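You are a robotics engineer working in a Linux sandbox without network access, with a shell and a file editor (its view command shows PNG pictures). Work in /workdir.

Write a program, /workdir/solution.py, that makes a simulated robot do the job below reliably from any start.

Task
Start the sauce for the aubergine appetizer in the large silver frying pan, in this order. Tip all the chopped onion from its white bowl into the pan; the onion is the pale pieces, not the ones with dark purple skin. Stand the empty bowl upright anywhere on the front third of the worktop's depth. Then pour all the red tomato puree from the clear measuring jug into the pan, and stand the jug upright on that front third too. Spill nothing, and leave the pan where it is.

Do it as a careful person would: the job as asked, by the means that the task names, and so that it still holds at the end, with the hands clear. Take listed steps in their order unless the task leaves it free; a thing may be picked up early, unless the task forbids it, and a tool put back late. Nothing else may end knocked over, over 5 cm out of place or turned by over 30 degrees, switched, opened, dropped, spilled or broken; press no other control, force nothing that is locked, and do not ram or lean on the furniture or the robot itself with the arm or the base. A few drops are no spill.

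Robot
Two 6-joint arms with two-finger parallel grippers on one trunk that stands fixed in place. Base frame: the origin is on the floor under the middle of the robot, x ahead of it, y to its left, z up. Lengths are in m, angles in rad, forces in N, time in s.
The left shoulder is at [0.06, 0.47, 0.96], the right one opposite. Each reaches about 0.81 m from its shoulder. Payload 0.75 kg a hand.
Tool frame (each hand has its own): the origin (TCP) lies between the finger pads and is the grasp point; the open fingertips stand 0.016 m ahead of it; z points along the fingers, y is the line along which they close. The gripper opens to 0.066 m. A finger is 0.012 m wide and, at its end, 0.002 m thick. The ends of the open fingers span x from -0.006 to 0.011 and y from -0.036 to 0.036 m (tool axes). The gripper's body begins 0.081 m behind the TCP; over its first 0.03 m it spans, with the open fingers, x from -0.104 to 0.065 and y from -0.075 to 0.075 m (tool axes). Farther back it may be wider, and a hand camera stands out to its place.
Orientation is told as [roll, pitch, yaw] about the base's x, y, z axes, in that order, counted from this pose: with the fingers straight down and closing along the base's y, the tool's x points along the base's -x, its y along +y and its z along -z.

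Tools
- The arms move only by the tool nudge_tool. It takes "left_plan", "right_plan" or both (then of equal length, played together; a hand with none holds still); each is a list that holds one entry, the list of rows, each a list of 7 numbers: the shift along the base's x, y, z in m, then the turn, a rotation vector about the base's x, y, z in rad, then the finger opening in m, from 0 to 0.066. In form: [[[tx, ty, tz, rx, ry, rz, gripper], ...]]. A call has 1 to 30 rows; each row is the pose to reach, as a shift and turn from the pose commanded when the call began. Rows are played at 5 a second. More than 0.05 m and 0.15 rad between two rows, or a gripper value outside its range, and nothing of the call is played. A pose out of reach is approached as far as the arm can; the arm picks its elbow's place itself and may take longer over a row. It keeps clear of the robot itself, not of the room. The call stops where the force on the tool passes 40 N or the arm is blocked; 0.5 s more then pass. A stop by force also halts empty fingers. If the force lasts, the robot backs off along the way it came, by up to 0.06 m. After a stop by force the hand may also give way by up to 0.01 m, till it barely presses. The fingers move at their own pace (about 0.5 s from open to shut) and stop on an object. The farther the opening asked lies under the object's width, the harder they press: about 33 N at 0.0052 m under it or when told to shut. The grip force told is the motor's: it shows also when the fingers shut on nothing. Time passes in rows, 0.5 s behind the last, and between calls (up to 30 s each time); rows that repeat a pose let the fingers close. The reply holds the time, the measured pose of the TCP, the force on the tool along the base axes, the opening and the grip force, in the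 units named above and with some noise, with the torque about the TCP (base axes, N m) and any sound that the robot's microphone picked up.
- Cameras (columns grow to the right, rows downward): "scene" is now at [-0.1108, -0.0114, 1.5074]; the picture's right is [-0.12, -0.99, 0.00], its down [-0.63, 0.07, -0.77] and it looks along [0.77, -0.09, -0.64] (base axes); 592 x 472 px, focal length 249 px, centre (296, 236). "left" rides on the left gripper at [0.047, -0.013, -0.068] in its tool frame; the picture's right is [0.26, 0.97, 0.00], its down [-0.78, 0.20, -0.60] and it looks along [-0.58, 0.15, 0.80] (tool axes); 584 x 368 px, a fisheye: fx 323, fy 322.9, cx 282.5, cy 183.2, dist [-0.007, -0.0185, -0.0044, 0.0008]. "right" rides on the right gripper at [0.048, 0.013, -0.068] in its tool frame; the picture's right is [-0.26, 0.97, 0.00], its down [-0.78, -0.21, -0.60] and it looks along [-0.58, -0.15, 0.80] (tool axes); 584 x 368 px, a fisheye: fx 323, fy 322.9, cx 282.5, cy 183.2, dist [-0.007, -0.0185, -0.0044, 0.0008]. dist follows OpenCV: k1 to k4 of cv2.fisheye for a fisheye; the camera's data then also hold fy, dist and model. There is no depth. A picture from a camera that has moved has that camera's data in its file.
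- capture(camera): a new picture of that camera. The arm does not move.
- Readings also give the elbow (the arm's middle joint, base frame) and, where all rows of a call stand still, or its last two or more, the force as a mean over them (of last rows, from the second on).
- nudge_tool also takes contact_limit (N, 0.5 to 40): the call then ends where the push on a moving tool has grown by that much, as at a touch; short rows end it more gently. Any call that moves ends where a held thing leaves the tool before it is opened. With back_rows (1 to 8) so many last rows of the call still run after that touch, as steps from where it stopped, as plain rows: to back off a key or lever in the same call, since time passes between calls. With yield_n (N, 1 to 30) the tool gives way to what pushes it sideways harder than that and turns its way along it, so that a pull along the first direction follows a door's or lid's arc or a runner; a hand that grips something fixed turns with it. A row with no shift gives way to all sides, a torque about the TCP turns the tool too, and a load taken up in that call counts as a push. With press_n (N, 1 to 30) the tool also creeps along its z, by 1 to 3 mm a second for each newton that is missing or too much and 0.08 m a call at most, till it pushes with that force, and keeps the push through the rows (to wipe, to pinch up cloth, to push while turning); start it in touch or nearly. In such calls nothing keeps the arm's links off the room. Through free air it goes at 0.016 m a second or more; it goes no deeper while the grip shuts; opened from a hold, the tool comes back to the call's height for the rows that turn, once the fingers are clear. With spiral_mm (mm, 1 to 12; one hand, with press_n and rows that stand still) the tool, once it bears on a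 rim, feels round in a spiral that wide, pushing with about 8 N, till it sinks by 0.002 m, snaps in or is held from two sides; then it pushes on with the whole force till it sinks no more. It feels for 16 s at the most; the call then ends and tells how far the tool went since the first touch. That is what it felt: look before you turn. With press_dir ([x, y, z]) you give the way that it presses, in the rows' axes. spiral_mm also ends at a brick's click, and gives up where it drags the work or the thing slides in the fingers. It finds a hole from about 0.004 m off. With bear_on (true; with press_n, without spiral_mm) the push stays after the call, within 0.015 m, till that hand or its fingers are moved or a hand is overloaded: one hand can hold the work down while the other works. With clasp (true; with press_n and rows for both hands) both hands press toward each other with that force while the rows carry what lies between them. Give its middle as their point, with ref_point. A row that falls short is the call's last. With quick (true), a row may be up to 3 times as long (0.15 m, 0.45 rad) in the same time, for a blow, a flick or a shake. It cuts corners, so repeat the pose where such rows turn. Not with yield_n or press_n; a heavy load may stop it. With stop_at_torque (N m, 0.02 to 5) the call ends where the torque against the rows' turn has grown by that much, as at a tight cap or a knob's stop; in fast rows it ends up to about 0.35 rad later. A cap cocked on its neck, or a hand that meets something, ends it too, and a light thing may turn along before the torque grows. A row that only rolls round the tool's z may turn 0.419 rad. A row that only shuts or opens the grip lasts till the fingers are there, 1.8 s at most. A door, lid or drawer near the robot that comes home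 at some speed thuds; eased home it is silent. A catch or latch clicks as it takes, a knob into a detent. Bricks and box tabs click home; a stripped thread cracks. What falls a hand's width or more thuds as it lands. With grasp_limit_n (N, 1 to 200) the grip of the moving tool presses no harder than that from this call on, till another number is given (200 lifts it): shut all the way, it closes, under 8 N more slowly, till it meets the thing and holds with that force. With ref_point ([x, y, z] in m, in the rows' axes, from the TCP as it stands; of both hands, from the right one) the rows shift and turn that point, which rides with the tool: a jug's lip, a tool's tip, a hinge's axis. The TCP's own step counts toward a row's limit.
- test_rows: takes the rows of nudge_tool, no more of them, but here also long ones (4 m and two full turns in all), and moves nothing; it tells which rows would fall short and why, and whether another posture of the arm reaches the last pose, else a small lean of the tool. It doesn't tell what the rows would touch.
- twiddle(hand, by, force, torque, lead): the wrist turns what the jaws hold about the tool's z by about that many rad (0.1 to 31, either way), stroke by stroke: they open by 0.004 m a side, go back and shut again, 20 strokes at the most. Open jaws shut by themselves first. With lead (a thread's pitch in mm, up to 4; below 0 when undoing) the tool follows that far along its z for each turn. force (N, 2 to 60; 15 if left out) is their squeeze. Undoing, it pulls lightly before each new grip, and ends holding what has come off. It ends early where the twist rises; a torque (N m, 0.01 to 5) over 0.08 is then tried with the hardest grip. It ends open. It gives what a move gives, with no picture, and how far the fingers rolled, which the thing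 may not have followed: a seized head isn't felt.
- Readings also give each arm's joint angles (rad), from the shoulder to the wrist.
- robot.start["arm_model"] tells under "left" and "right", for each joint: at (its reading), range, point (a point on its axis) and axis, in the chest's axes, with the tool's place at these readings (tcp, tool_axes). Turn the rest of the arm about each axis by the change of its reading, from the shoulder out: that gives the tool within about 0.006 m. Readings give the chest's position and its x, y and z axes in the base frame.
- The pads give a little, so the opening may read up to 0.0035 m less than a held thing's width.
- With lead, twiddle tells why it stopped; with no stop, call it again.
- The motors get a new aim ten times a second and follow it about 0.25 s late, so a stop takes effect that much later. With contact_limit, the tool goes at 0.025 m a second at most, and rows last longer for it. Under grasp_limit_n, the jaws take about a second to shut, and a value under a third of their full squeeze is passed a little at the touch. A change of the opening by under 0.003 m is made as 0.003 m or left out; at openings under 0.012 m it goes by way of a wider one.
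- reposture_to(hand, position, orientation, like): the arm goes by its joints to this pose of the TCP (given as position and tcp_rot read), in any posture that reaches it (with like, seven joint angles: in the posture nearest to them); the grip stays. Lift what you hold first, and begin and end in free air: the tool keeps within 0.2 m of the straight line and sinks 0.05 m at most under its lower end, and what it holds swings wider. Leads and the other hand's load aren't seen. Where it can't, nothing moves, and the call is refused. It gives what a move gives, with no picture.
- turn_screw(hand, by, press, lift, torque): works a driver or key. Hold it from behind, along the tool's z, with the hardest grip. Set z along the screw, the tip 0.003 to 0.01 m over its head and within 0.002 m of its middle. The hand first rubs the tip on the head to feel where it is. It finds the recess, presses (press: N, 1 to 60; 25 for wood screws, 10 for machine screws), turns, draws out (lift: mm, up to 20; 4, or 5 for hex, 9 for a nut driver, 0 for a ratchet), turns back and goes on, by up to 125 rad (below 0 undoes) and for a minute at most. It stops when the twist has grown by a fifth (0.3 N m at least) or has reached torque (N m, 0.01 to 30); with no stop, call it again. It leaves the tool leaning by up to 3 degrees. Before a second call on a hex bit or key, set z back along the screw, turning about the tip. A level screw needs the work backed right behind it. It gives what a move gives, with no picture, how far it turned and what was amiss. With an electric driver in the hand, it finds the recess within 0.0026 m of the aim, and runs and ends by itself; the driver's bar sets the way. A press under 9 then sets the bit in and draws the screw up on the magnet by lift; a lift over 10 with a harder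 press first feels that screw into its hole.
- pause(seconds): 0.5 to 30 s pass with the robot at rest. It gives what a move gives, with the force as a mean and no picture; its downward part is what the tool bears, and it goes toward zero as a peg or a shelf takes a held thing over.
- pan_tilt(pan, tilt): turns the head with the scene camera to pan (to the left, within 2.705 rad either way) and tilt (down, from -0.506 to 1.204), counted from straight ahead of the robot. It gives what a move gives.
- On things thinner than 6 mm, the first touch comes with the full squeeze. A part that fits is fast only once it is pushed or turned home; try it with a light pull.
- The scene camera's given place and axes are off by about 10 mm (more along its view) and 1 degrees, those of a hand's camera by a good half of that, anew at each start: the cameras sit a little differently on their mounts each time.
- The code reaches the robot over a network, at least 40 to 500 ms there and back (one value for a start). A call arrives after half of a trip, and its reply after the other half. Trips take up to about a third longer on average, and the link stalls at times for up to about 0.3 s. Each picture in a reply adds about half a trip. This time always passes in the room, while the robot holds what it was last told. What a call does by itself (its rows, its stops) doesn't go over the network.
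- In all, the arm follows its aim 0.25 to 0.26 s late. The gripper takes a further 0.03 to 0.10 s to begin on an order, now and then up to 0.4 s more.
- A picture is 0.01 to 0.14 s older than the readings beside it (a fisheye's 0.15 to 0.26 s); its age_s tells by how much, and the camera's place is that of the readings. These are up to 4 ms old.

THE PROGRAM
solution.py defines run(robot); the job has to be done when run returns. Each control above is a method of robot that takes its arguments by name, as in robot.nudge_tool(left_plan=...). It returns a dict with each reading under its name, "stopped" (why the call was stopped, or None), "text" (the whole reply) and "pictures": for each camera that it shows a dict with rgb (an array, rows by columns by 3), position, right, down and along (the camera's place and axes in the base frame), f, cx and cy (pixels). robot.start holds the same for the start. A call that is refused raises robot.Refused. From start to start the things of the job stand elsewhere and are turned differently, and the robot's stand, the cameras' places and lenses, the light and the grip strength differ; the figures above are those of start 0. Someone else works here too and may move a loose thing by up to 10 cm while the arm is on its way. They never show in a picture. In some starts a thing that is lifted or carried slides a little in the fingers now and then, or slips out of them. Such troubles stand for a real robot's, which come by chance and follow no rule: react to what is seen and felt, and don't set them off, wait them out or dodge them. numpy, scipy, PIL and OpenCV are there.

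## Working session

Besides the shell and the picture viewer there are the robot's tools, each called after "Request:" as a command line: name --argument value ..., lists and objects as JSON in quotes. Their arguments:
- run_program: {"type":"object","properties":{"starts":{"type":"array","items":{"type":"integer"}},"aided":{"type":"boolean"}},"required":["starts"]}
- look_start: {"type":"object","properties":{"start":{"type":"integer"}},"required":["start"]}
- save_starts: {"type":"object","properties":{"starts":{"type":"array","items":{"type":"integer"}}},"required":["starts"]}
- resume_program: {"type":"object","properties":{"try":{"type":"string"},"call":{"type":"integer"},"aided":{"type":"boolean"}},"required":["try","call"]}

Start 0 reads:
clock: 0.0
left_position: [0.2581, 0.6532, 1.1604]
left_tcp_rot: [-0.019, 0.019, 0.002]
left_contact_force: [0.6, -0.1, 1.2]
left_ft_torque: [0.04, -0.03, -0.01]
left_grip_width: 0.066
left_finger_force: 0.1
left_joint angles: [-0.747, -0.227, 0.0, 1.477, 0.0, 1.92, -0.747]
left_elbow: [0.0531, 0.4639, 1.2661]
right_position: [0.259, -0.1312, 1.1671]
right_tcp_rot: [-0.007, 0.005, 0.002]
right_contact_force: [0.9, 0.9, -0.1]
right_ft_torque: [-0.03, 0.01, 0.02]
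right_grip_width: 0.066
right_finger_force: 0.1
right_joint angles: [1.04, 0.218, 0.0, 0.916, 0.002, 2.018, 1.037]
right_elbow: [0.1219, -0.364, 1.24]
chest position: [0.0, -0.0, 0.9598]
chest axes: [[1.0, 0.0, 0.0], [0.0, 1.0, 0.0], [0.0, 0.0, 1.0]]
head pan, tilt: [-0.117, 0.691]
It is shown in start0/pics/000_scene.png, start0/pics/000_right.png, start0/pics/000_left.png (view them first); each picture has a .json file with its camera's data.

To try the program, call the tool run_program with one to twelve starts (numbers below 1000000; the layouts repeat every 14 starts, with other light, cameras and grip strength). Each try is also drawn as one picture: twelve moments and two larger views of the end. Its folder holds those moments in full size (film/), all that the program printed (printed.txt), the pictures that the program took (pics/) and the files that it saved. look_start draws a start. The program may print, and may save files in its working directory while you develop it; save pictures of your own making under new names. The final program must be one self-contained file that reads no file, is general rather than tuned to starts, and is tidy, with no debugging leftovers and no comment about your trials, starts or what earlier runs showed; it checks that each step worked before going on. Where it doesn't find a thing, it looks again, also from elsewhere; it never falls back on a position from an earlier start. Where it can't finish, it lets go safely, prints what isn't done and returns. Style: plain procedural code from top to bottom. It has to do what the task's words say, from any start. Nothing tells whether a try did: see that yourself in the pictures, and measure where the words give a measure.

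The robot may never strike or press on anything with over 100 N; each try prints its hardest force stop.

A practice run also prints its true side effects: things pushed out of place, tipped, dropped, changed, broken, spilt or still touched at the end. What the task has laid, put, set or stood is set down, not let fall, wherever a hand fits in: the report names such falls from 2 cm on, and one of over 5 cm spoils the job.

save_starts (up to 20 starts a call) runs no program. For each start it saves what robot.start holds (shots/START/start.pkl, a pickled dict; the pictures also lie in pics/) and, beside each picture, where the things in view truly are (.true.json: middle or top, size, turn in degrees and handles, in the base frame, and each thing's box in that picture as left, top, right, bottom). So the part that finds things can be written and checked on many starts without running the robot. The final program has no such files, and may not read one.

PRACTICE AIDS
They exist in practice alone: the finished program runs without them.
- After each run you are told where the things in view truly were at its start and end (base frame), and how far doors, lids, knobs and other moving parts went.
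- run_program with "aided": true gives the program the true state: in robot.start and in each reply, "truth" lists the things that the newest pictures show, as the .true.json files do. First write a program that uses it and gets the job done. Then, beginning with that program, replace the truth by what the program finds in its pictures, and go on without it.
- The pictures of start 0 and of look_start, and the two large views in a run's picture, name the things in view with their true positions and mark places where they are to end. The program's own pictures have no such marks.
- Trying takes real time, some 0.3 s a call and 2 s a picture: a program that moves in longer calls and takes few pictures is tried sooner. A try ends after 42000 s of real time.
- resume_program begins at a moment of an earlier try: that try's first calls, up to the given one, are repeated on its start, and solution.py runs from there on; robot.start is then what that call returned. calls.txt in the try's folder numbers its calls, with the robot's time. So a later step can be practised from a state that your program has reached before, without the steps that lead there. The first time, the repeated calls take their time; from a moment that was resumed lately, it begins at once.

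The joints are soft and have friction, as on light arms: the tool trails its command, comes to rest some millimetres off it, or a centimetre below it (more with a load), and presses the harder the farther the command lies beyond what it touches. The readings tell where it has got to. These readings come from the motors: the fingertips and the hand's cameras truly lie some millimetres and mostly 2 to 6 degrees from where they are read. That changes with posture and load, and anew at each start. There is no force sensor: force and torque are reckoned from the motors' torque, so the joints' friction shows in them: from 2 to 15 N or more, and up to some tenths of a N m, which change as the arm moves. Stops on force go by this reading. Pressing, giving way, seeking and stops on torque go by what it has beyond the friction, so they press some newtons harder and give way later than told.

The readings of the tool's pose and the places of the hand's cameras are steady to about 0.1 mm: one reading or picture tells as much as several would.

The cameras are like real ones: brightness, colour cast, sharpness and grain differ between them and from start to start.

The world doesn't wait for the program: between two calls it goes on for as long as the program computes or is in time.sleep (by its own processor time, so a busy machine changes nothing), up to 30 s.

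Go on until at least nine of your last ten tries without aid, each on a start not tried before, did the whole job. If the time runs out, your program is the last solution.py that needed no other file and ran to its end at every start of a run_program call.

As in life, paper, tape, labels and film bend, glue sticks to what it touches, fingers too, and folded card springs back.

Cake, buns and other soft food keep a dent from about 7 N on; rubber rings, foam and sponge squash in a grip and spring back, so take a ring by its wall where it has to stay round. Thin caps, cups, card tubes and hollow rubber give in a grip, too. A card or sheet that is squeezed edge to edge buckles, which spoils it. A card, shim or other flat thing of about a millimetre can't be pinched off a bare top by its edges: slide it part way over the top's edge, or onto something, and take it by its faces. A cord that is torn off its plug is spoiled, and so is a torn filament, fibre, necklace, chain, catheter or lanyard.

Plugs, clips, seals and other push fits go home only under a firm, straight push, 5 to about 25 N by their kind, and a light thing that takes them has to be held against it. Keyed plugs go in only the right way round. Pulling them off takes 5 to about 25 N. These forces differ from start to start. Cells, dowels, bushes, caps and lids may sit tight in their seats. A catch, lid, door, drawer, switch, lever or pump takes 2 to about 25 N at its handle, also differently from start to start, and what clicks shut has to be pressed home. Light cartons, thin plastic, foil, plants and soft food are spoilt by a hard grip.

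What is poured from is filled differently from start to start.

```bash
cd /workdir; ls -laR . | head -50; cat start0/pics/*.json; nproc; free -g; python3 -c "import cv2, numpy, scipy; print(cv2.__version__, numpy.__version__, scipy.__version__)"
```

```text
.:
total 16
drwxr-xr-x  4 agent agent 4096 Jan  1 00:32 .
drwxr-xr-x 22 root  root  4096 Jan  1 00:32 ..
drwxr-xr-x  2 agent agent 4096 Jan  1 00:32 pics
drwxr-xr-x  3 agent agent 4096 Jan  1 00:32 start0

./pics:
total 8
drwxr-xr-x 2 agent agent 4096 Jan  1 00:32 .
drwxr-xr-x 4 agent agent 4096 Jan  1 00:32 ..

./start0:
total 12
drwxr-xr-x 3 agent agent 4096 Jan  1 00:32 .
drwxr-xr-x 4 agent agent 4096 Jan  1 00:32 ..
drwxr-xr-x 2 agent agent 4096 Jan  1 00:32 pics

./start0/pics:
total 972
drwxr-xr-x 2 agent agent   4096 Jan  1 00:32 .
drwxr-xr-x 3 agent agent   4096 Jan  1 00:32 ..
-rw-r--r-- 1 agent agent    274 Jan  1  1970 000_left.json
-rw-r--r-- 1 agent agent 321906 Jan  1  1970 000_left.png
-rw-r--r-- 1 agent agent    276 Jan  1  1970 000_right.json
-rw-r--r-- 1 agent agent 272499 Jan  1  1970 000_right.png
-rw-r--r-- 1 agent agent    200 Jan  1  1970 000_scene.json
-rw-r--r-- 1 agent agent 375903 Jan  1  1970 000_scene.png
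{"position": [0.2113, 0.6426, 1.2302], "right": [-0.2567, 0.9664, -0.0124], "down": [0.7879, 0.2166, 0.5764], "along": [0.5598, 0.1382, -0.817], "f": 323.0, "cx": 282.5, "cy": 183.2, "fy": 322.9, "dist": [-0.007, -0.0185, -0.0044, 0.0008], "model": "fisheye", "age_s": 0.19}{"position": [0.2105, -0.1189, 1.2353], "right": [0.2547, 0.967, -0.0082], "down": [0.7796, -0.2002, 0.5934], "along": [0.5722, -0.1576, -0.8049], "f": 323.0, "cx": 282.5, "cy": 183.2, "fy": 322.9, "dist": [-0.007, -0.0185, -0.0044, 0.0008], "model": "fisheye", "age_s": 0.24}{"position": [-0.1108, -0.0114, 1.5074], "right": [-0.1172, -0.9931, 0.0], "down": [-0.6324, 0.0746, -0.771], "along": [0.7657, -0.0903, -0.6368], "f": 249.1, "cx": 296.0, "cy": 236.0, "age_s": 0.045}2
               total        used        free      shared  buff/cache   available
Mem:               3           0           3           0           0           3
Swap:              0           0           0
4.12.0 2.3.5 1.16.1
```

View /workdir/start0/pics/000_scene.png

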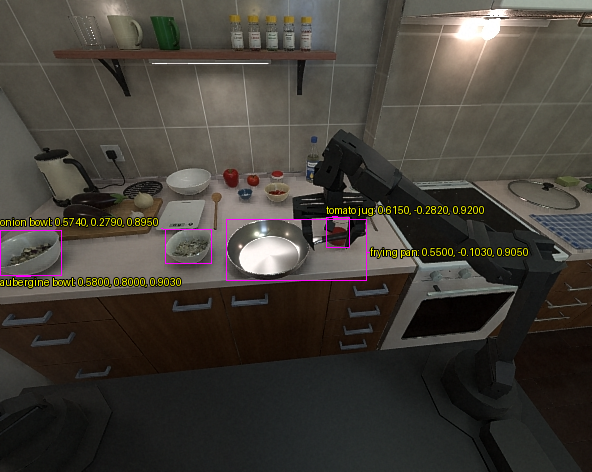

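View /workdir/start0/pics/000_right.png

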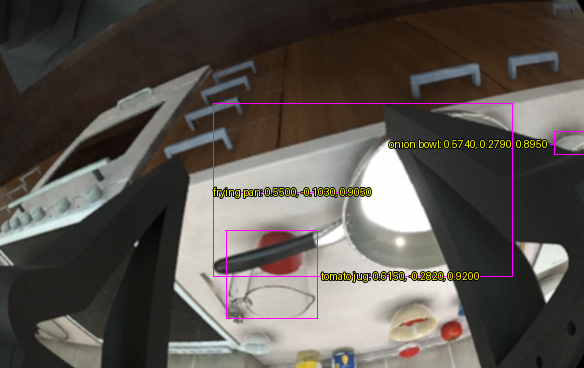

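View /workdir/start0/pics/000_left.png

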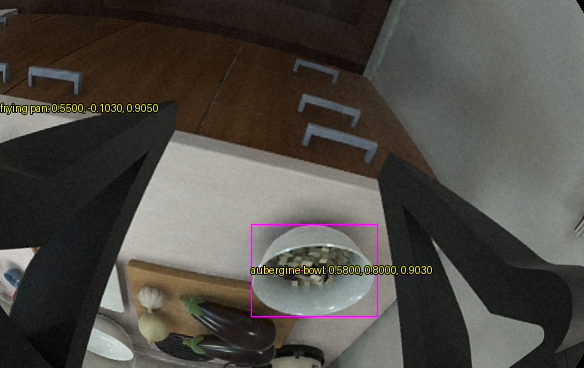

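Request:
save_starts --starts '[0,1,2,3,4,5,6,7,8,9,10,11,12,13]'

```text
shots/0: start.pkl, pics/000_scene.true.json, pics/000_right.true.json, pics/000_left.true.json
shots/1: start.pkl, pics/000_scene.true.json, pics/000_right.true.json, pics/000_left.true.json
shots/2: start.pkl, pics/000_scene.true.json, pics/000_right.true.json, pics/000_left.true.json
shots/3: start.pkl, pics/000_scene.true.json, pics/000_right.true.json, pics/000_left.true.json
shots/4: start.pkl, pics/000_scene.true.json, pics/000_right.true.json, pics/000_left.true.json
shots/5: start.pkl, pics/000_scene.true.json, pics/000_right.true.json, pics/000_left.true.json
shots/6: start.pkl, pics/000_scene.true.json, pics/000_right.true.json, pics/000_left.true.json
shots/7: start.pkl, pics/000_scene.true.json, pics/000_right.true.json, pics/000_left.true.json
shots/8: start.pkl, pics/000_scene.true.json, pics/000_right.true.json, pics/000_left.true.json
shots/9: start.pkl, pics/000_scene.true.json, pics/000_right.true.json, pics/000_left.true.json
shots/10: start.pkl, pics/000_scene.true.json, pics/000_right.true.json, pics/000_left.true.json
shots/11: start.pkl, pics/000_scene.true.json, pics/000_right.true.json, pics/000_left.true.json
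shots/12: start.pkl, pics/000_scene.true.json, pics/000_right.true.json, pics/000_left.true.json
shots/13: start.pkl, pics/000_scene.true.json, pics/000_right.true.json, pics/000_left.true.json
```

```bash
cd /workdir; ls shots/0 shots/0/pics; cat shots/0/pics/*.true.json; python3 -c "
import pickle, pprint, numpy as np
d=pickle.load(open('shots/0/start.pkl','rb'))
for k,v in d.items():
    if k=='pictures':
        for c,p in v.items():
            print(c,{kk:(vv.shape if hasattr(vv,'shape') and vv.size>10 else vv) for kk,vv in p.items()})
    else:
        print(k,':',end=' '); pprint.pprint(v,width=200)
"
```

```text
shots/0:
pics
start.pkl

shots/0/pics:
000_left.json
000_left.png
000_left.true.json
000_right.json
000_right.png
000_right.true.json
000_scene.json
000_scene.png
000_scene.true.json
{"time_s": 0.0, "things": [{"name": "onion bowl", "centre": [0.574, 0.279, 0.895], "size": [0.148, 0.148, 0.069], "yaw": 169.0, "tilt": 0, "foot_top_z": [0.86, 0.929]}, {"name": "frying pan", "centre": [0.55, -0.103, 0.905], "size": [0.496, 0.291, 0.091], "yaw": -90.0, "tilt": 0, "foot_top_z": [0.86, 0.951], "handles": [[0.55, -0.263, 0.935]], "box": [-66, 64, -12, 157]}, {"name": "tomato jug", "centre": [0.615, -0.282, 0.92], "size": [0.143, 0.1, 0.12], "yaw": -90.0, "tilt": 0, "foot_top_z": [0.86, 0.98], "handles": [[0.615, -0.347, 0.926]]}, {"name": "aubergine bowl", "centre": [0.58, 0.8, 0.903], "size": [0.184, 0.184, 0.086], "yaw": -90.0, "tilt": 0, "foot_top_z": [0.86, 0.946], "box": [251, 224, 377, 316]}]}{"time_s": 0.0, "things": [{"name": "onion bowl", "centre": [0.574, 0.279, 0.895], "size": [0.148, 0.148, 0.069], "yaw": 169.0, "tilt": 0, "foot_top_z": [0.86, 0.929], "box": [554, 131, 600, 154]}, {"name": "frying pan", "centre": [0.55, -0.103, 0.905], "size": [0.496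, 0.291, 0.091], "yaw": -90.0, "tilt": 0, "foot_top_z": [0.86, 0.951], "handles": [[0.55, -0.263, 0.935]], "box": [213, 103, 512, 276]}, {"name": "tomato jug", "centre": [0.615, -0.282, 0.92], "size": [0.143, 0.1, 0.12], "yaw": -90.0, "tilt": 0, "foot_top_z": [0.86, 0.98], "handles": [[0.615, -0.347, 0.926]], "box": [226, 230, 317, 318]}, {"name": "aubergine bowl", "centre": [0.58, 0.8, 0.903], "size": [0.184, 0.184, 0.086], "yaw": -90.0, "tilt": 0, "foot_top_z": [0.86, 0.946]}]}{"time_s": 0.0, "things": [{"name": "onion bowl", "centre": [0.574, 0.279, 0.895], "size": [0.148, 0.148, 0.069], "yaw": 169.0, "tilt": 0, "foot_top_z": [0.86, 0.929], "box": [165, 229, 211, 263]}, {"name": "frying pan", "centre": [0.55, -0.103, 0.905], "size": [0.496, 0.291, 0.091], "yaw": -90.0, "tilt": 0, "foot_top_z": [0.86, 0.951], "handles": [[0.55, -0.263, 0.935]], "box": [226, 219, 366, 280]}, {"name": "tomato jug", "centre": [0.615, -0.282, 0.92], "size": [0.143, 0.1, 0.12], "yaw": -90.0, "tilt": 0, "foot_top_z": [0.86, 0.98], "handles": [[0.615, -0.347, 0.926]], "box": [326, 217, 349, 247]}, {"name": "aubergine bowl", "centre": [0.58, 0.8, 0.903], "size": [0.184, 0.184, 0.086], "yaw": -90.0, "tilt": 0, "foot_top_z": [0.86, 0.946], "box": [0, 230, 61, 275]}]}stopped : None
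text : ('clock: 0.0\n'
 'left_position: [0.2581, 0.6532, 1.1604]\n'
 'left_tcp_rot: [-0.019, 0.019, 0.002]\n'
 'left_contact_force: [0.6, -0.1, 1.2]\n'
 'left_ft_torque: [0.04, -0.03, -0.01]\n'
 'left_grip_width: 0.066\n'
 'left_finger_force: 0.1\n'
 'left_joint angles: [-0.747, -0.227, 0.0, 1.477, 0.0, 1.92, -0.747]\n'
 'left_elbow: [0.0531, 0.4639, 1.2661]\n'
 'right_position: [0.259, -0.1312, 1.1671]\n'
 'right_tcp_rot: [-0.007, 0.005, 0.002]\n'
 'right_contact_force: [0.9, 0.9, -0.1]\n'
 'right_ft_torque: [-0.03, 0.01, 0.02]\n'
 'right_grip_width: 0.066\n'
 'right_finger_force: 0.1\n'
 'right_joint angles: [1.04, 0.218, 0.0, 0.916, 0.002, 2.018, 1.037]\n'
 'right_elbow: [0.1219, -0.364, 1.24]\n'
 'chest position: [0.0, -0.0, 0.9598]\n'
 'chest axes: [[1.0, 0.0, 0.0], [0.0, 1.0, 0.0], [0.0, 0.0, 1.0]]\n'
 'head pan, tilt: [-0.117, 0.691]')
clock : 0.0
left_position : [0.2581, 0.6532, 1.1604]
left_tcp_rot : [-0.019, 0.019, 0.002]
left_contact_force : [0.6, -0.1, 1.2]
left_ft_torque : [0.04, -0.03, -0.01]
left_grip_width : 0.066
left_finger_force : 0.1
left_joint angles : [-0.747, -0.227, 0.0, 1.477, 0.0, 1.92, -0.747]
left_elbow : [0.0531, 0.4639, 1.2661]
right_position : [0.259, -0.1312, 1.1671]
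right_tcp_rot : [-0.007, 0.005, 0.002]
right_contact_force : [0.9, 0.9, -0.1]
right_ft_torque : [-0.03, 0.01, 0.02]
right_grip_width : 0.066
right_finger_force : 0.1
right_joint angles : [1.04, 0.218, 0.0, 0.916, 0.002, 2.018, 1.037]
right_elbow : [0.1219, -0.364, 1.24]
chest position : [0.0, -0.0, 0.9598]
chest axes : [[1.0, 0.0, 0.0], [0.0, 1.0, 0.0], [0.0, 0.0, 1.0]]
head pan, tilt : [-0.117, 0.691]
scene {'position': array([-0.1108, -0.0114,  1.5074]), 'right': array([-0.1172, -0.9931,  0.    ]), 'down': array([-0.6324,  0.0746, -0.771 ]), 'along': array([ 0.7657, -0.0903, -0.6368]), 'f': 249.1, 'cx': 296.0, 'cy': 236.0, 'age_s': 0.045, 'rgb': (472, 592, 3)}
right {'position': array([ 0.2105, -0.1189,  1.2353]), 'right': array([ 0.2547,  0.967 , -0.0082]), 'down': array([ 0.7796, -0.2002,  0.5934]), 'along': array([ 0.5722, -0.1576, -0.8049]), 'f': 323.0, 'cx': 282.5, 'cy': 183.2, 'fy': 322.9, 'dist': array([-0.007 , -0.0185, -0.0044,  0.0008]), 'model': 'fisheye', 'age_s': 0.24, 'rgb': (368, 584, 3)}
left {'position': array([0.2113, 0.6426, 1.2302]), 'right': array([-0.2567,  0.9664, -0.0124]), 'down': array([0.7879, 0.2166, 0.5764]), 'along': array([ 0.5598,  0.1382, -0.817 ]), 'f': 323.0, 'cx': 282.5, 'cy': 183.2, 'fy': 322.9, 'dist': array([-0.007 , -0.0185, -0.0044,  0.0008]), 'model': 'fisheye', 'age_s': 0.19, 'rgb': (368, 584, 3)}
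arm_model : {'left': {'at': [-0.74718, -0.22672, 0.0, 1.47707, -0.00052, 1.91916, -0.747],
          'axis': [[0.0, 0.0, -1.0], [-0.6796, 0.7336, 0.0], [0.0, 0.0, 0.0], [-0.6796, 0.7336, 0.0], [-0.6962, -0.645, -0.315], [-0.6797, 0.7335, 0.0004], [0.0208, 0.0187, 0.9996]],
          'point': [[0.06, 0.47, -0.0481], [0.06, 0.47, 0.0], [0.06, 0.47, 0.0], [0.0531, 0.4636, 0.3057], [0.1924, 0.5926, 0.3687], [0.262, 0.6571, 0.4002], [0.2598, 0.6552, 0.2955]],
          'range': [[-3.05433, 3.05433], [-1.81514, 1.22173], [0.0, 0.0], [0.03491, 3.10669], [-3.05433, 3.05433], [-1.8326, 2.19911], [-3.05433, 3.05433]],
          'slides': [False, False, False, False, False, False, False],
          'tcp': [0.2579, 0.6534, 0.2005],
          'tool_axes': [[-0.9998, -0.0009, 0.02], [-0.0013, 0.9998, -0.0186], [-0.02, -0.0187, -0.9996]]},
 'right': {'at': [1.03952, 0.21729, 0.0, 0.91682, 0.00175, 2.0169, 1.0376],
           'axis': [[0.0, 0.0, 1.0], [-0.8622, 0.5066, 0.0], [0.0, 0.0, 0.0], [-0.8622, 0.5066, 0.0], [0.4591, 0.7813, 0.4228], [-0.8625, 0.506, 0.0016], [-0.0061, -0.0074, -1.0]],
           'point': [[0.06, -0.47, -0.048], [0.06, -0.47, 0.0], [0.06, -0.47, 0.0], [0.1222, -0.3641, 0.2801], [0.214, -0.2078, 0.3647], [0.26, -0.1297, 0.407], [0.2593, -0.1305, 0.3022]],
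           'range': [[-3.05433, 3.05433], [-1.81514, 1.22173], [0.0, 0.0], [0.03491, 3.10669], [-3.05433, 3.05433], [-1.8326, 2.19911], [-3.05433, 3.05433]],
           'slides': [False, False, False, False, False, False, False],
           'tcp': [0.2588, -0.1312, 0.2072],
           'tool_axes': [[-1.0, -0.0019, 0.0053], [-0.0019, 1.0, -0.0074], [-0.0053, -0.0074, -1.0]]}}
```

```bash
cd /workdir; python3 -c "
import json,pickle
for s in range(14):
    d=pickle.load(open(f'shots/{s}/start.pkl','rb'))
    print(s, d['left_position'], d['right_position'], d.get('chest position'), d.get('head pan, tilt'), d['pictures']['scene']['position'])
    seen={}
    for c in ['scene','left','right']:
        t=json.load(open(f'shots/{s}/pics/000_{c}.true.json'))
        L=t if isinstance(t,list) else t.get('things',t)
        for x in L:
            if isinstance(x,dict): seen[x['name']]={k:v for k,v in x.items() if k not in('name','box')}
            else: seen[x]=L[x]
    for k,v in seen.items(): print('    ',k,v)
"
```

```text
0 [0.2581, 0.6532, 1.1604] [0.259, -0.1312, 1.1671] [0.0, -0.0, 0.9598] [-0.117, 0.691] [-0.1108 -0.0114  1.5074]
     onion bowl {'centre': [0.574, 0.279, 0.895], 'size': [0.148, 0.148, 0.069], 'yaw': 169.0, 'tilt': 0, 'foot_top_z': [0.86, 0.929]}
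     frying pan {'centre': [0.55, -0.103, 0.905], 'size': [0.496, 0.291, 0.091], 'yaw': -90.0, 'tilt': 0, 'foot_top_z': [0.86, 0.951], 'handles': [[0.55, -0.263, 0.935]]}
     tomato jug {'centre': [0.615, -0.282, 0.92], 'size': [0.143, 0.1, 0.12], 'yaw': -90.0, 'tilt': 0, 'foot_top_z': [0.86, 0.98], 'handles': [[0.615, -0.347, 0.926]]}
     aubergine bowl {'centre': [0.58, 0.8, 0.903], 'size': [0.184, 0.184, 0.086], 'yaw': -90.0, 'tilt': 0, 'foot_top_z': [0.86, 0.946]}
1 [0.2756, 0.0931, 1.1654] [0.266, -0.1154, 1.1656] [0.0, -0.0001, 0.9599] [-0.07, 0.721] [-0.1118 -0.0067  1.5044]
     onion bowl {'centre': [0.556, 0.276, 0.895], 'size': [0.148, 0.148, 0.069], 'yaw': 27.0, 'tilt': 0, 'foot_top_z': [0.86, 0.929]}
     frying pan {'centre': [0.5, -0.103, 0.905], 'size': [0.496, 0.291, 0.091], 'yaw': -90.0, 'tilt': 0, 'foot_top_z': [0.86, 0.951], 'handles': [[0.5, -0.263, 0.935]]}
     worktop {'top': [0.532, 0.264, 0.86], 'size': [1.551, 0.25], 'yaw': -90.0}
     tomato jug {'centre': [0.565, -0.282, 0.92], 'size': [0.143, 0.1, 0.12], 'yaw': -90.0, 'tilt': 0, 'foot_top_z': [0.86, 0.98], 'handles': [[0.565, -0.347, 0.926]]}
2 [0.2761, 0.0909, 1.1659] [0.255, -0.139, 1.1897] [0.0, 0.0003, 0.96] [-0.04, 0.963] [-0.1265 -0.0032  1.483 ]
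     onion bowl {'centre': [0.459, 0.237, 0.895], 'size': [0.148, 0.148, 0.069], 'yaw': 153.0, 'tilt': 0, 'foot_top_z': [0.86, 0.929]}
     frying pan {'centre': [0.45, -0.153, 0.905], 'size': [0.496, 0.291, 0.091], 'yaw': -90.0, 'tilt': 0, 'foot_top_z': [0.86, 0.951], 'handles': [[0.45, -0.313, 0.935]]}
     worktop {'top': [0.482, 0.214, 0.86], 'size': [1.551, 0.25], 'yaw': -90.0}
     tomato jug {'centre': [0.515, -0.332, 0.92], 'size': [0.143, 0.1, 0.12], 'yaw': -90.0, 'tilt': 0, 'foot_top_z': [0.86, 0.98], 'handles': [[0.515, -0.397, 0.926]]}
3 [0.3001, 0.4701, 1.1637] [0.2584, -0.1314, 1.1666] [-0.0, 0.0001, 0.96] [-0.164, 0.738] [-0.1136 -0.0153  1.5029]
     onion bowl {'centre': [0.567, 0.223, 0.895], 'size': [0.148, 0.148, 0.069], 'yaw': 7.0, 'tilt': 0, 'foot_top_z': [0.86, 0.929]}
     frying pan {'centre': [0.5, -0.153, 0.905], 'size': [0.496, 0.291, 0.091], 'yaw': -90.0, 'tilt': 0, 'foot_top_z': [0.86, 0.951], 'handles': [[0.5, -0.313, 0.935]]}
     worktop {'top': [0.532, 0.214, 0.86], 'size': [1.551, 0.25], 'yaw': -90.0}
     tomato jug {'centre': [0.565, -0.332, 0.92], 'size': [0.143, 0.1, 0.12], 'yaw': -90.0, 'tilt': 0, 'foot_top_z': [0.86, 0.98], 'handles': [[0.565, -0.397, 0.926]]}
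     aubergine bowl {'centre': [0.53, 0.75, 0.903], 'size': [0.184, 0.184, 0.086], 'yaw': -90.0, 'tilt': 0, 'foot_top_z': [0.86, 0.946]}
4 [0.2739, 0.0963, 1.1662] [0.2566, -0.1361, 1.1671] [-0.0, -0.0, 0.9598] [-0.166, 0.606] [-0.1077 -0.0166  1.5157]
     onion bowl {'centre': [0.514, 0.268, 0.895], 'size': [0.148, 0.148, 0.069], 'yaw': -41.0, 'tilt': 0, 'foot_top_z': [0.86, 0.929]}
     frying pan {'centre': [0.5, -0.103, 0.905], 'size': [0.496, 0.291, 0.091], 'yaw': -90.0, 'tilt': 0, 'foot_top_z': [0.86, 0.951], 'handles': [[0.5, -0.263, 0.935]]}
     tomato jug {'centre': [0.565, -0.282, 0.92], 'size': [0.143, 0.1, 0.12], 'yaw': -90.0, 'tilt': 0, 'foot_top_z': [0.86, 0.98], 'handles': [[0.565, -0.347, 0.926]]}
5 [0.276, 0.0922, 1.1663] [0.2579, -0.1327, 1.1668] [0.0002, 0.0, 0.96] [-0.093, 0.819] [-0.1173 -0.0083  1.4954]
     onion bowl {'centre': [0.58, 0.273, 0.895], 'size': [0.148, 0.148, 0.069], 'yaw': -71.0, 'tilt': 0, 'foot_top_z': [0.86, 0.929]}
     frying pan {'centre': [0.55, -0.103, 0.905], 'size': [0.496, 0.291, 0.091], 'yaw': -90.0, 'tilt': 0, 'foot_top_z': [0.86, 0.951], 'handles': [[0.55, -0.263, 0.935]]}
     tomato jug {'centre': [0.615, -0.282, 0.92], 'size': [0.143, 0.1, 0.12], 'yaw': -90.0, 'tilt': 0, 'foot_top_z': [0.86, 0.98], 'handles': [[0.615, -0.347, 0.926]]}
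6 [0.2631, 0.1227, 1.1668] [0.2588, -0.131, 1.1666] [-0.0001, 0.0, 0.96] [-0.023, 0.841] [-0.1183 -0.002   1.4933]
     onion bowl {'centre': [0.556, 0.26, 0.895], 'size': [0.148, 0.148, 0.069], 'yaw': -172.0, 'tilt': 0, 'foot_top_z': [0.86, 0.929]}
     frying pan {'centre': [0.5, -0.103, 0.905], 'size': [0.496, 0.291, 0.091], 'yaw': -90.0, 'tilt': 0, 'foot_top_z': [0.86, 0.951], 'handles': [[0.5, -0.263, 0.935]]}
     tomato jug {'centre': [0.565, -0.282, 0.92], 'size': [0.143, 0.1, 0.12], 'yaw': -90.0, 'tilt': 0, 'foot_top_z': [0.86, 0.98], 'handles': [[0.565, -0.347, 0.926]]}
7 [0.2731, 0.6352, 1.1569] [0.2954, -0.1952, 1.167] [0.0, -0.0001, 0.9601] [-0.07, 0.869] [-0.1203 -0.0061  1.4908]
     onion bowl {'centre': [0.618, 0.218, 0.895], 'size': [0.148, 0.148, 0.069], 'yaw': 3.0, 'tilt': 0, 'foot_top_z': [0.86, 0.929]}
     frying pan {'centre': [0.55, -0.153, 0.905], 'size': [0.496, 0.291, 0.091], 'yaw': -90.0, 'tilt': 0, 'foot_top_z': [0.86, 0.951], 'handles': [[0.55, -0.313, 0.935]]}
     worktop {'top': [0.582, 0.214, 0.86], 'size': [1.551, 0.25], 'yaw': -90.0}
     tomato jug {'centre': [0.615, -0.332, 0.92], 'size': [0.143, 0.1, 0.12], 'yaw': -90.0, 'tilt': 0, 'foot_top_z': [0.86, 0.98], 'handles': [[0.615, -0.397, 0.926]]}
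     aubergine bowl {'centre': [0.58, 0.75, 0.903], 'size': [0.184, 0.184, 0.086], 'yaw': -90.0, 'tilt': 0, 'foot_top_z': [0.86, 0.946]}
8 [0.2565, 0.1354, 1.1666] [0.2608, -0.1269, 1.166] [0.0002, 0.0001, 0.9599] [-0.194, 0.969] [-0.1283 -0.0155  1.4826]
     onion bowl {'centre': [0.501, 0.284, 0.895], 'size': [0.148, 0.148, 0.069], 'yaw': 111.0, 'tilt': 0, 'foot_top_z': [0.86, 0.929]}
     frying pan {'centre': [0.45, -0.103, 0.905], 'size': [0.496, 0.291, 0.091], 'yaw': -90.0, 'tilt': 0, 'foot_top_z': [0.86, 0.951], 'handles': [[0.45, -0.263, 0.935]]}
     worktop {'top': [0.482, 0.264, 0.86], 'size': [1.551, 0.25], 'yaw': -90.0}
     tomato jug {'centre': [0.515, -0.282, 0.92], 'size': [0.143, 0.1, 0.12], 'yaw': -90.0, 'tilt': 0, 'foot_top_z': [0.86, 0.98], 'handles': [[0.515, -0.347, 0.926]]}
9 [0.2843, 0.0756, 1.1658] [0.2541, -0.1405, 1.1674] [0.0001, 0.0002, 0.9602] [-0.188, 0.693] [-0.1119 -0.0182  1.5071]
     onion bowl {'centre': [0.462, 0.236, 0.895], 'size': [0.148, 0.148, 0.069], 'yaw': 75.0, 'tilt': 0, 'foot_top_z': [0.86, 0.929]}
     frying pan {'centre': [0.45, -0.153, 0.905], 'size': [0.496, 0.291, 0.091], 'yaw': -90.0, 'tilt': 0, 'foot_top_z': [0.86, 0.951], 'handles': [[0.45, -0.313, 0.935]]}
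     worktop {'top': [0.482, 0.214, 0.86], 'size': [1.551, 0.25], 'yaw': -90.0}
     tomato jug {'centre': [0.515, -0.332, 0.92], 'size': [0.143, 0.1, 0.12], 'yaw': -90.0, 'tilt': 0, 'foot_top_z': [0.86, 0.98], 'handles': [[0.515, -0.397, 0.926]]}
10 [0.2643, 0.1205, 1.1668] [0.2692, -0.1095, 1.1661] [0.0, -0.0, 0.9601] [-0.012, 0.784] [-1.1490e-01 -1.0000e-03  1.4985e+00]
     onion bowl {'centre': [0.489, 0.282, 0.895], 'size': [0.148, 0.148, 0.069], 'yaw': -104.0, 'tilt': 0, 'foot_top_z': [0.86, 0.929]}
     frying pan {'centre': [0.45, -0.103, 0.905], 'size': [0.496, 0.291, 0.091], 'yaw': -90.0, 'tilt': 0, 'foot_top_z': [0.86, 0.951], 'handles': [[0.45, -0.263, 0.935]]}
     worktop {'top': [0.482, 0.264, 0.86], 'size': [1.551, 0.25], 'yaw': -90.0}
     tomato jug {'centre': [0.515, -0.282, 0.92], 'size': [0.143, 0.1, 0.12], 'yaw': -90.0, 'tilt': 0, 'foot_top_z': [0.86, 0.98], 'handles': [[0.515, -0.347, 0.926]]}
11 [0.262, 0.1259, 1.166] [0.2606, -0.1274, 1.166] [-0.0, 0.0001, 0.9599] [-0.026, 0.773] [-0.1144 -0.0023  1.4995]
     onion bowl {'centre': [0.565, 0.27, 0.895], 'size': [0.148, 0.148, 0.069], 'yaw': 95.0, 'tilt': 0, 'foot_top_z': [0.86, 0.929]}
     frying pan {'centre': [0.5, -0.103, 0.905], 'size': [0.496, 0.291, 0.091], 'yaw': -90.0, 'tilt': 0, 'foot_top_z': [0.86, 0.951], 'handles': [[0.5, -0.263, 0.935]]}
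     worktop {'top': [0.532, 0.264, 0.86], 'size': [1.551, 0.25], 'yaw': -90.0}
     tomato jug {'centre': [0.565, -0.282, 0.92], 'size': [0.143, 0.1, 0.12], 'yaw': -90.0, 'tilt': 0, 'foot_top_z': [0.86, 0.98], 'handles': [[0.565, -0.347, 0.926]]}
12 [0.2662, 0.1167, 1.1666] [0.2641, -0.1211, 1.1665] [-0.0001, -0.0001, 0.96] [-0.113, 0.836] [-0.1185 -0.01    1.4937]
     onion bowl {'centre': [0.535, 0.265, 0.895], 'size': [0.148, 0.148, 0.069], 'yaw': -144.0, 'tilt': 0, 'foot_top_z': [0.86, 0.929]}
     frying pan {'centre': [0.5, -0.103, 0.905], 'size': [0.496, 0.291, 0.091], 'yaw': -90.0, 'tilt': 0, 'foot_top_z': [0.86, 0.951], 'handles': [[0.5, -0.263, 0.935]]}
     worktop {'top': [0.532, 0.264, 0.86], 'size': [1.551, 0.25], 'yaw': -90.0}
     tomato jug {'centre': [0.565, -0.282, 0.92], 'size': [0.143, 0.1, 0.12], 'yaw': -90.0, 'tilt': 0, 'foot_top_z': [0.86, 0.98], 'handles': [[0.565, -0.347, 0.926]]}
13 [0.2557, 0.1376, 1.1658] [0.2756, -0.0913, 1.1661] [0.0001, -0.0, 0.96] [-0.093, 0.97] [-0.1274 -0.0074  1.4823]
     onion bowl {'centre': [0.557, 0.284, 0.895], 'size': [0.148, 0.148, 0.069], 'yaw': 76.0, 'tilt': 0, 'foot_top_z': [0.86, 0.929]}
     frying pan {'centre': [0.5, -0.103, 0.905], 'size': [0.496, 0.291, 0.091], 'yaw': -90.0, 'tilt': 0, 'foot_top_z': [0.86, 0.951], 'handles': [[0.5, -0.263, 0.935]]}
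     worktop {'top': [0.532, 0.264, 0.86], 'size': [1.551, 0.25], 'yaw': -90.0}
     tomato jug {'centre': [0.565, -0.282, 0.92], 'size': [0.143, 0.1, 0.12], 'yaw': -90.0, 'tilt': 0, 'foot_top_z': [0.86, 0.98], 'handles': [[0.565, -0.347, 0.926]]}
```

```bash
cd /workdir; cat > mont.py <<'E'
import sys
from PIL import Image, ImageDraw
def mont(files,out,cols=3,scale=1,crop=None,labels=None):
    ims=[Image.open(f).convert('RGB') if isinstance(f,str) else f for f in files]
    if crop: ims=[i.crop(crop) for i in ims]
    if scale!=1: ims=[i.resize((int(i.width*scale),int(i.height*scale)),Image.LANCZOS) for i in ims]
    w=max(i.width for i in ims);h=max(i.height for i in ims)
    rows=(len(ims)+cols-1)//cols
    M=Image.new('RGB',(w*cols,h*rows))
    for k,i in enumerate(ims):
        M.paste(i,((k%cols)*w,(k//cols)*h))
        if labels: ImageDraw.Draw(M).text(((k%cols)*w+3,(k//cols)*h+3),str(labels[k]),fill=(255,255,0))
    M.save(out)
if __name__=='__main__':
    out=sys.argv[1];cols=int(sys.argv[2]);sc=float(sys.argv[3])
    fs=sys.argv[4:]
    mont(fs,out,cols,sc,labels=['/'.join(f.split('/')[-3:]) for f in fs])
E
mkdir -p v; python3 mont.py v/a.png 3 1 shots/{1,2,3,4,7,8}/pics/000_scene.png; python3 -c "
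from mont import *
mont(['shots/0/pics/000_scene.png'],'v/b.png',1,4,crop=(140,120,440,320))"
```

```text
(no output)
```

View /workdir/v/a.png

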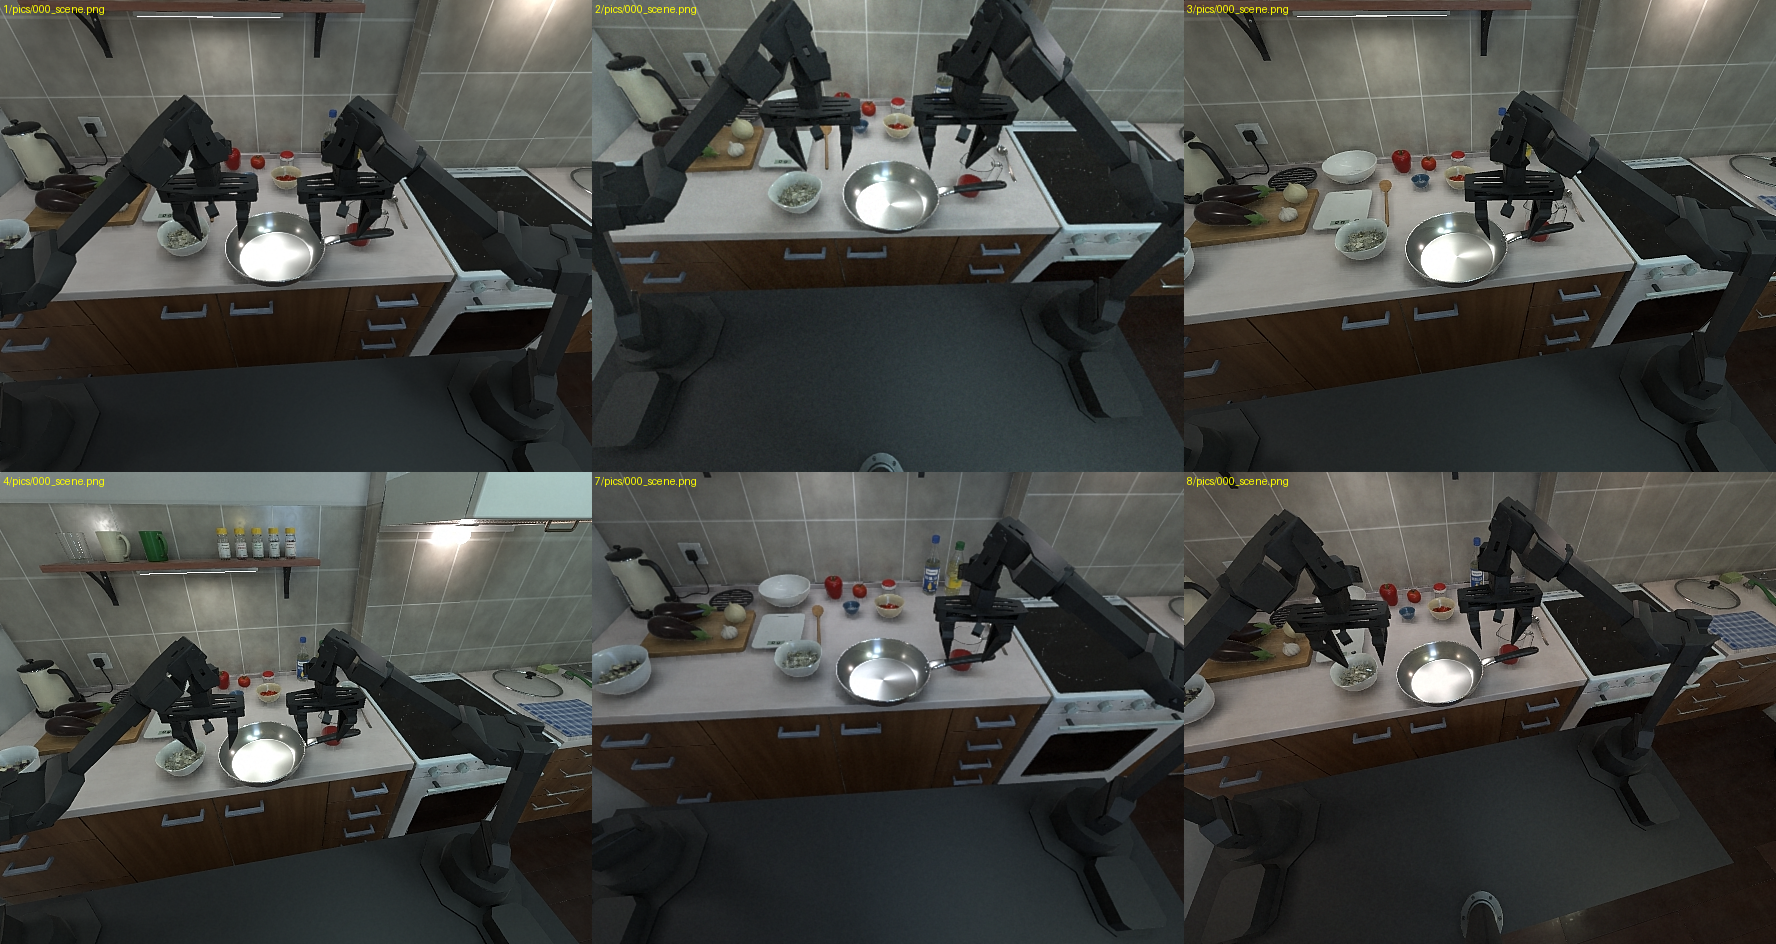

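Request:
look_start --start 2

```text
clock: 0.0
left_position: [0.2761, 0.0909, 1.1659]
left_tcp_rot: [0.01, 0.005, -0.002]
left_contact_force: [-1.5, 2.2, -2.4]
left_ft_torque: [0.0, -0.02, 0.04]
left_grip_width: 0.066
left_finger_force: 0.0
left_joint angles: [1.052, 0.463, 0.0, 0.532, 0.002, 2.159, 1.051]
left_elbow: [0.1529, 0.3071, 1.2017]
right_position: [0.255, -0.139, 1.1897]
right_tcp_rot: [-0.007, 0.005, 0.002]
right_contact_force: [-0.6, -0.1, -0.7]
right_ft_torque: [-0.02, -0.02, -0.01]
right_grip_width: 0.066
right_finger_force: 0.1
right_joint angles: [1.038, 0.232, 0.0, 0.812, 0.002, 2.108, 1.037]
right_elbow: [0.1239, -0.361, 1.2382]
chest position: [0.0, 0.0003, 0.96]
chest axes: [[1.0, -0.0002, 0.0], [0.0002, 1.0, 0.0], [0.0, 0.0, 1.0]]
head pan, tilt: [-0.04, 0.963]
pictures: runs/002_start2/pics/000_scene.png, runs/002_start2/pics/000_right.png, runs/002_start2/pics/000_left.png
```

View /workdir/runs/002_start2/pics/000_scene.png

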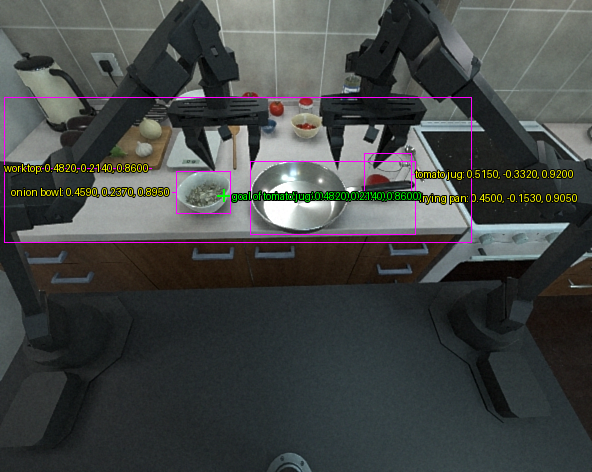

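```bash
cd /workdir; python3 -c "
from mont import *
mont(['shots/2/pics/000_right.png','shots/2/pics/000_left.png','shots/9/pics/000_right.png','shots/8/pics/000_left.png'],'v/b.png',2,1.6)"; cat shots/2/pics/000_scene.true.json
```

```text
{"time_s": 0.0, "things": [{"name": "onion bowl", "centre": [0.459, 0.237, 0.895], "size": [0.148, 0.148, 0.069], "yaw": 153.0, "tilt": 0, "foot_top_z": [0.86, 0.929], "box": [176, 171, 230, 213]}, {"name": "frying pan", "centre": [0.45, -0.153, 0.905], "size": [0.496, 0.291, 0.091], "yaw": -90.0, "tilt": 0, "foot_top_z": [0.86, 0.951], "handles": [[0.45, -0.313, 0.935]], "box": [250, 161, 415, 234]}, {"name": "worktop", "top": [0.482, 0.214, 0.86], "size": [1.551, 0.25], "yaw": -90.0, "box": [4, 97, 471, 242]}, {"name": "tomato jug", "centre": [0.515, -0.332, 0.92], "size": [0.143, 0.1, 0.12], "yaw": -90.0, "tilt": 0, "foot_top_z": [0.86, 0.98], "handles": [[0.515, -0.397, 0.926]], "box": [364, 153, 411, 198]}]}
```

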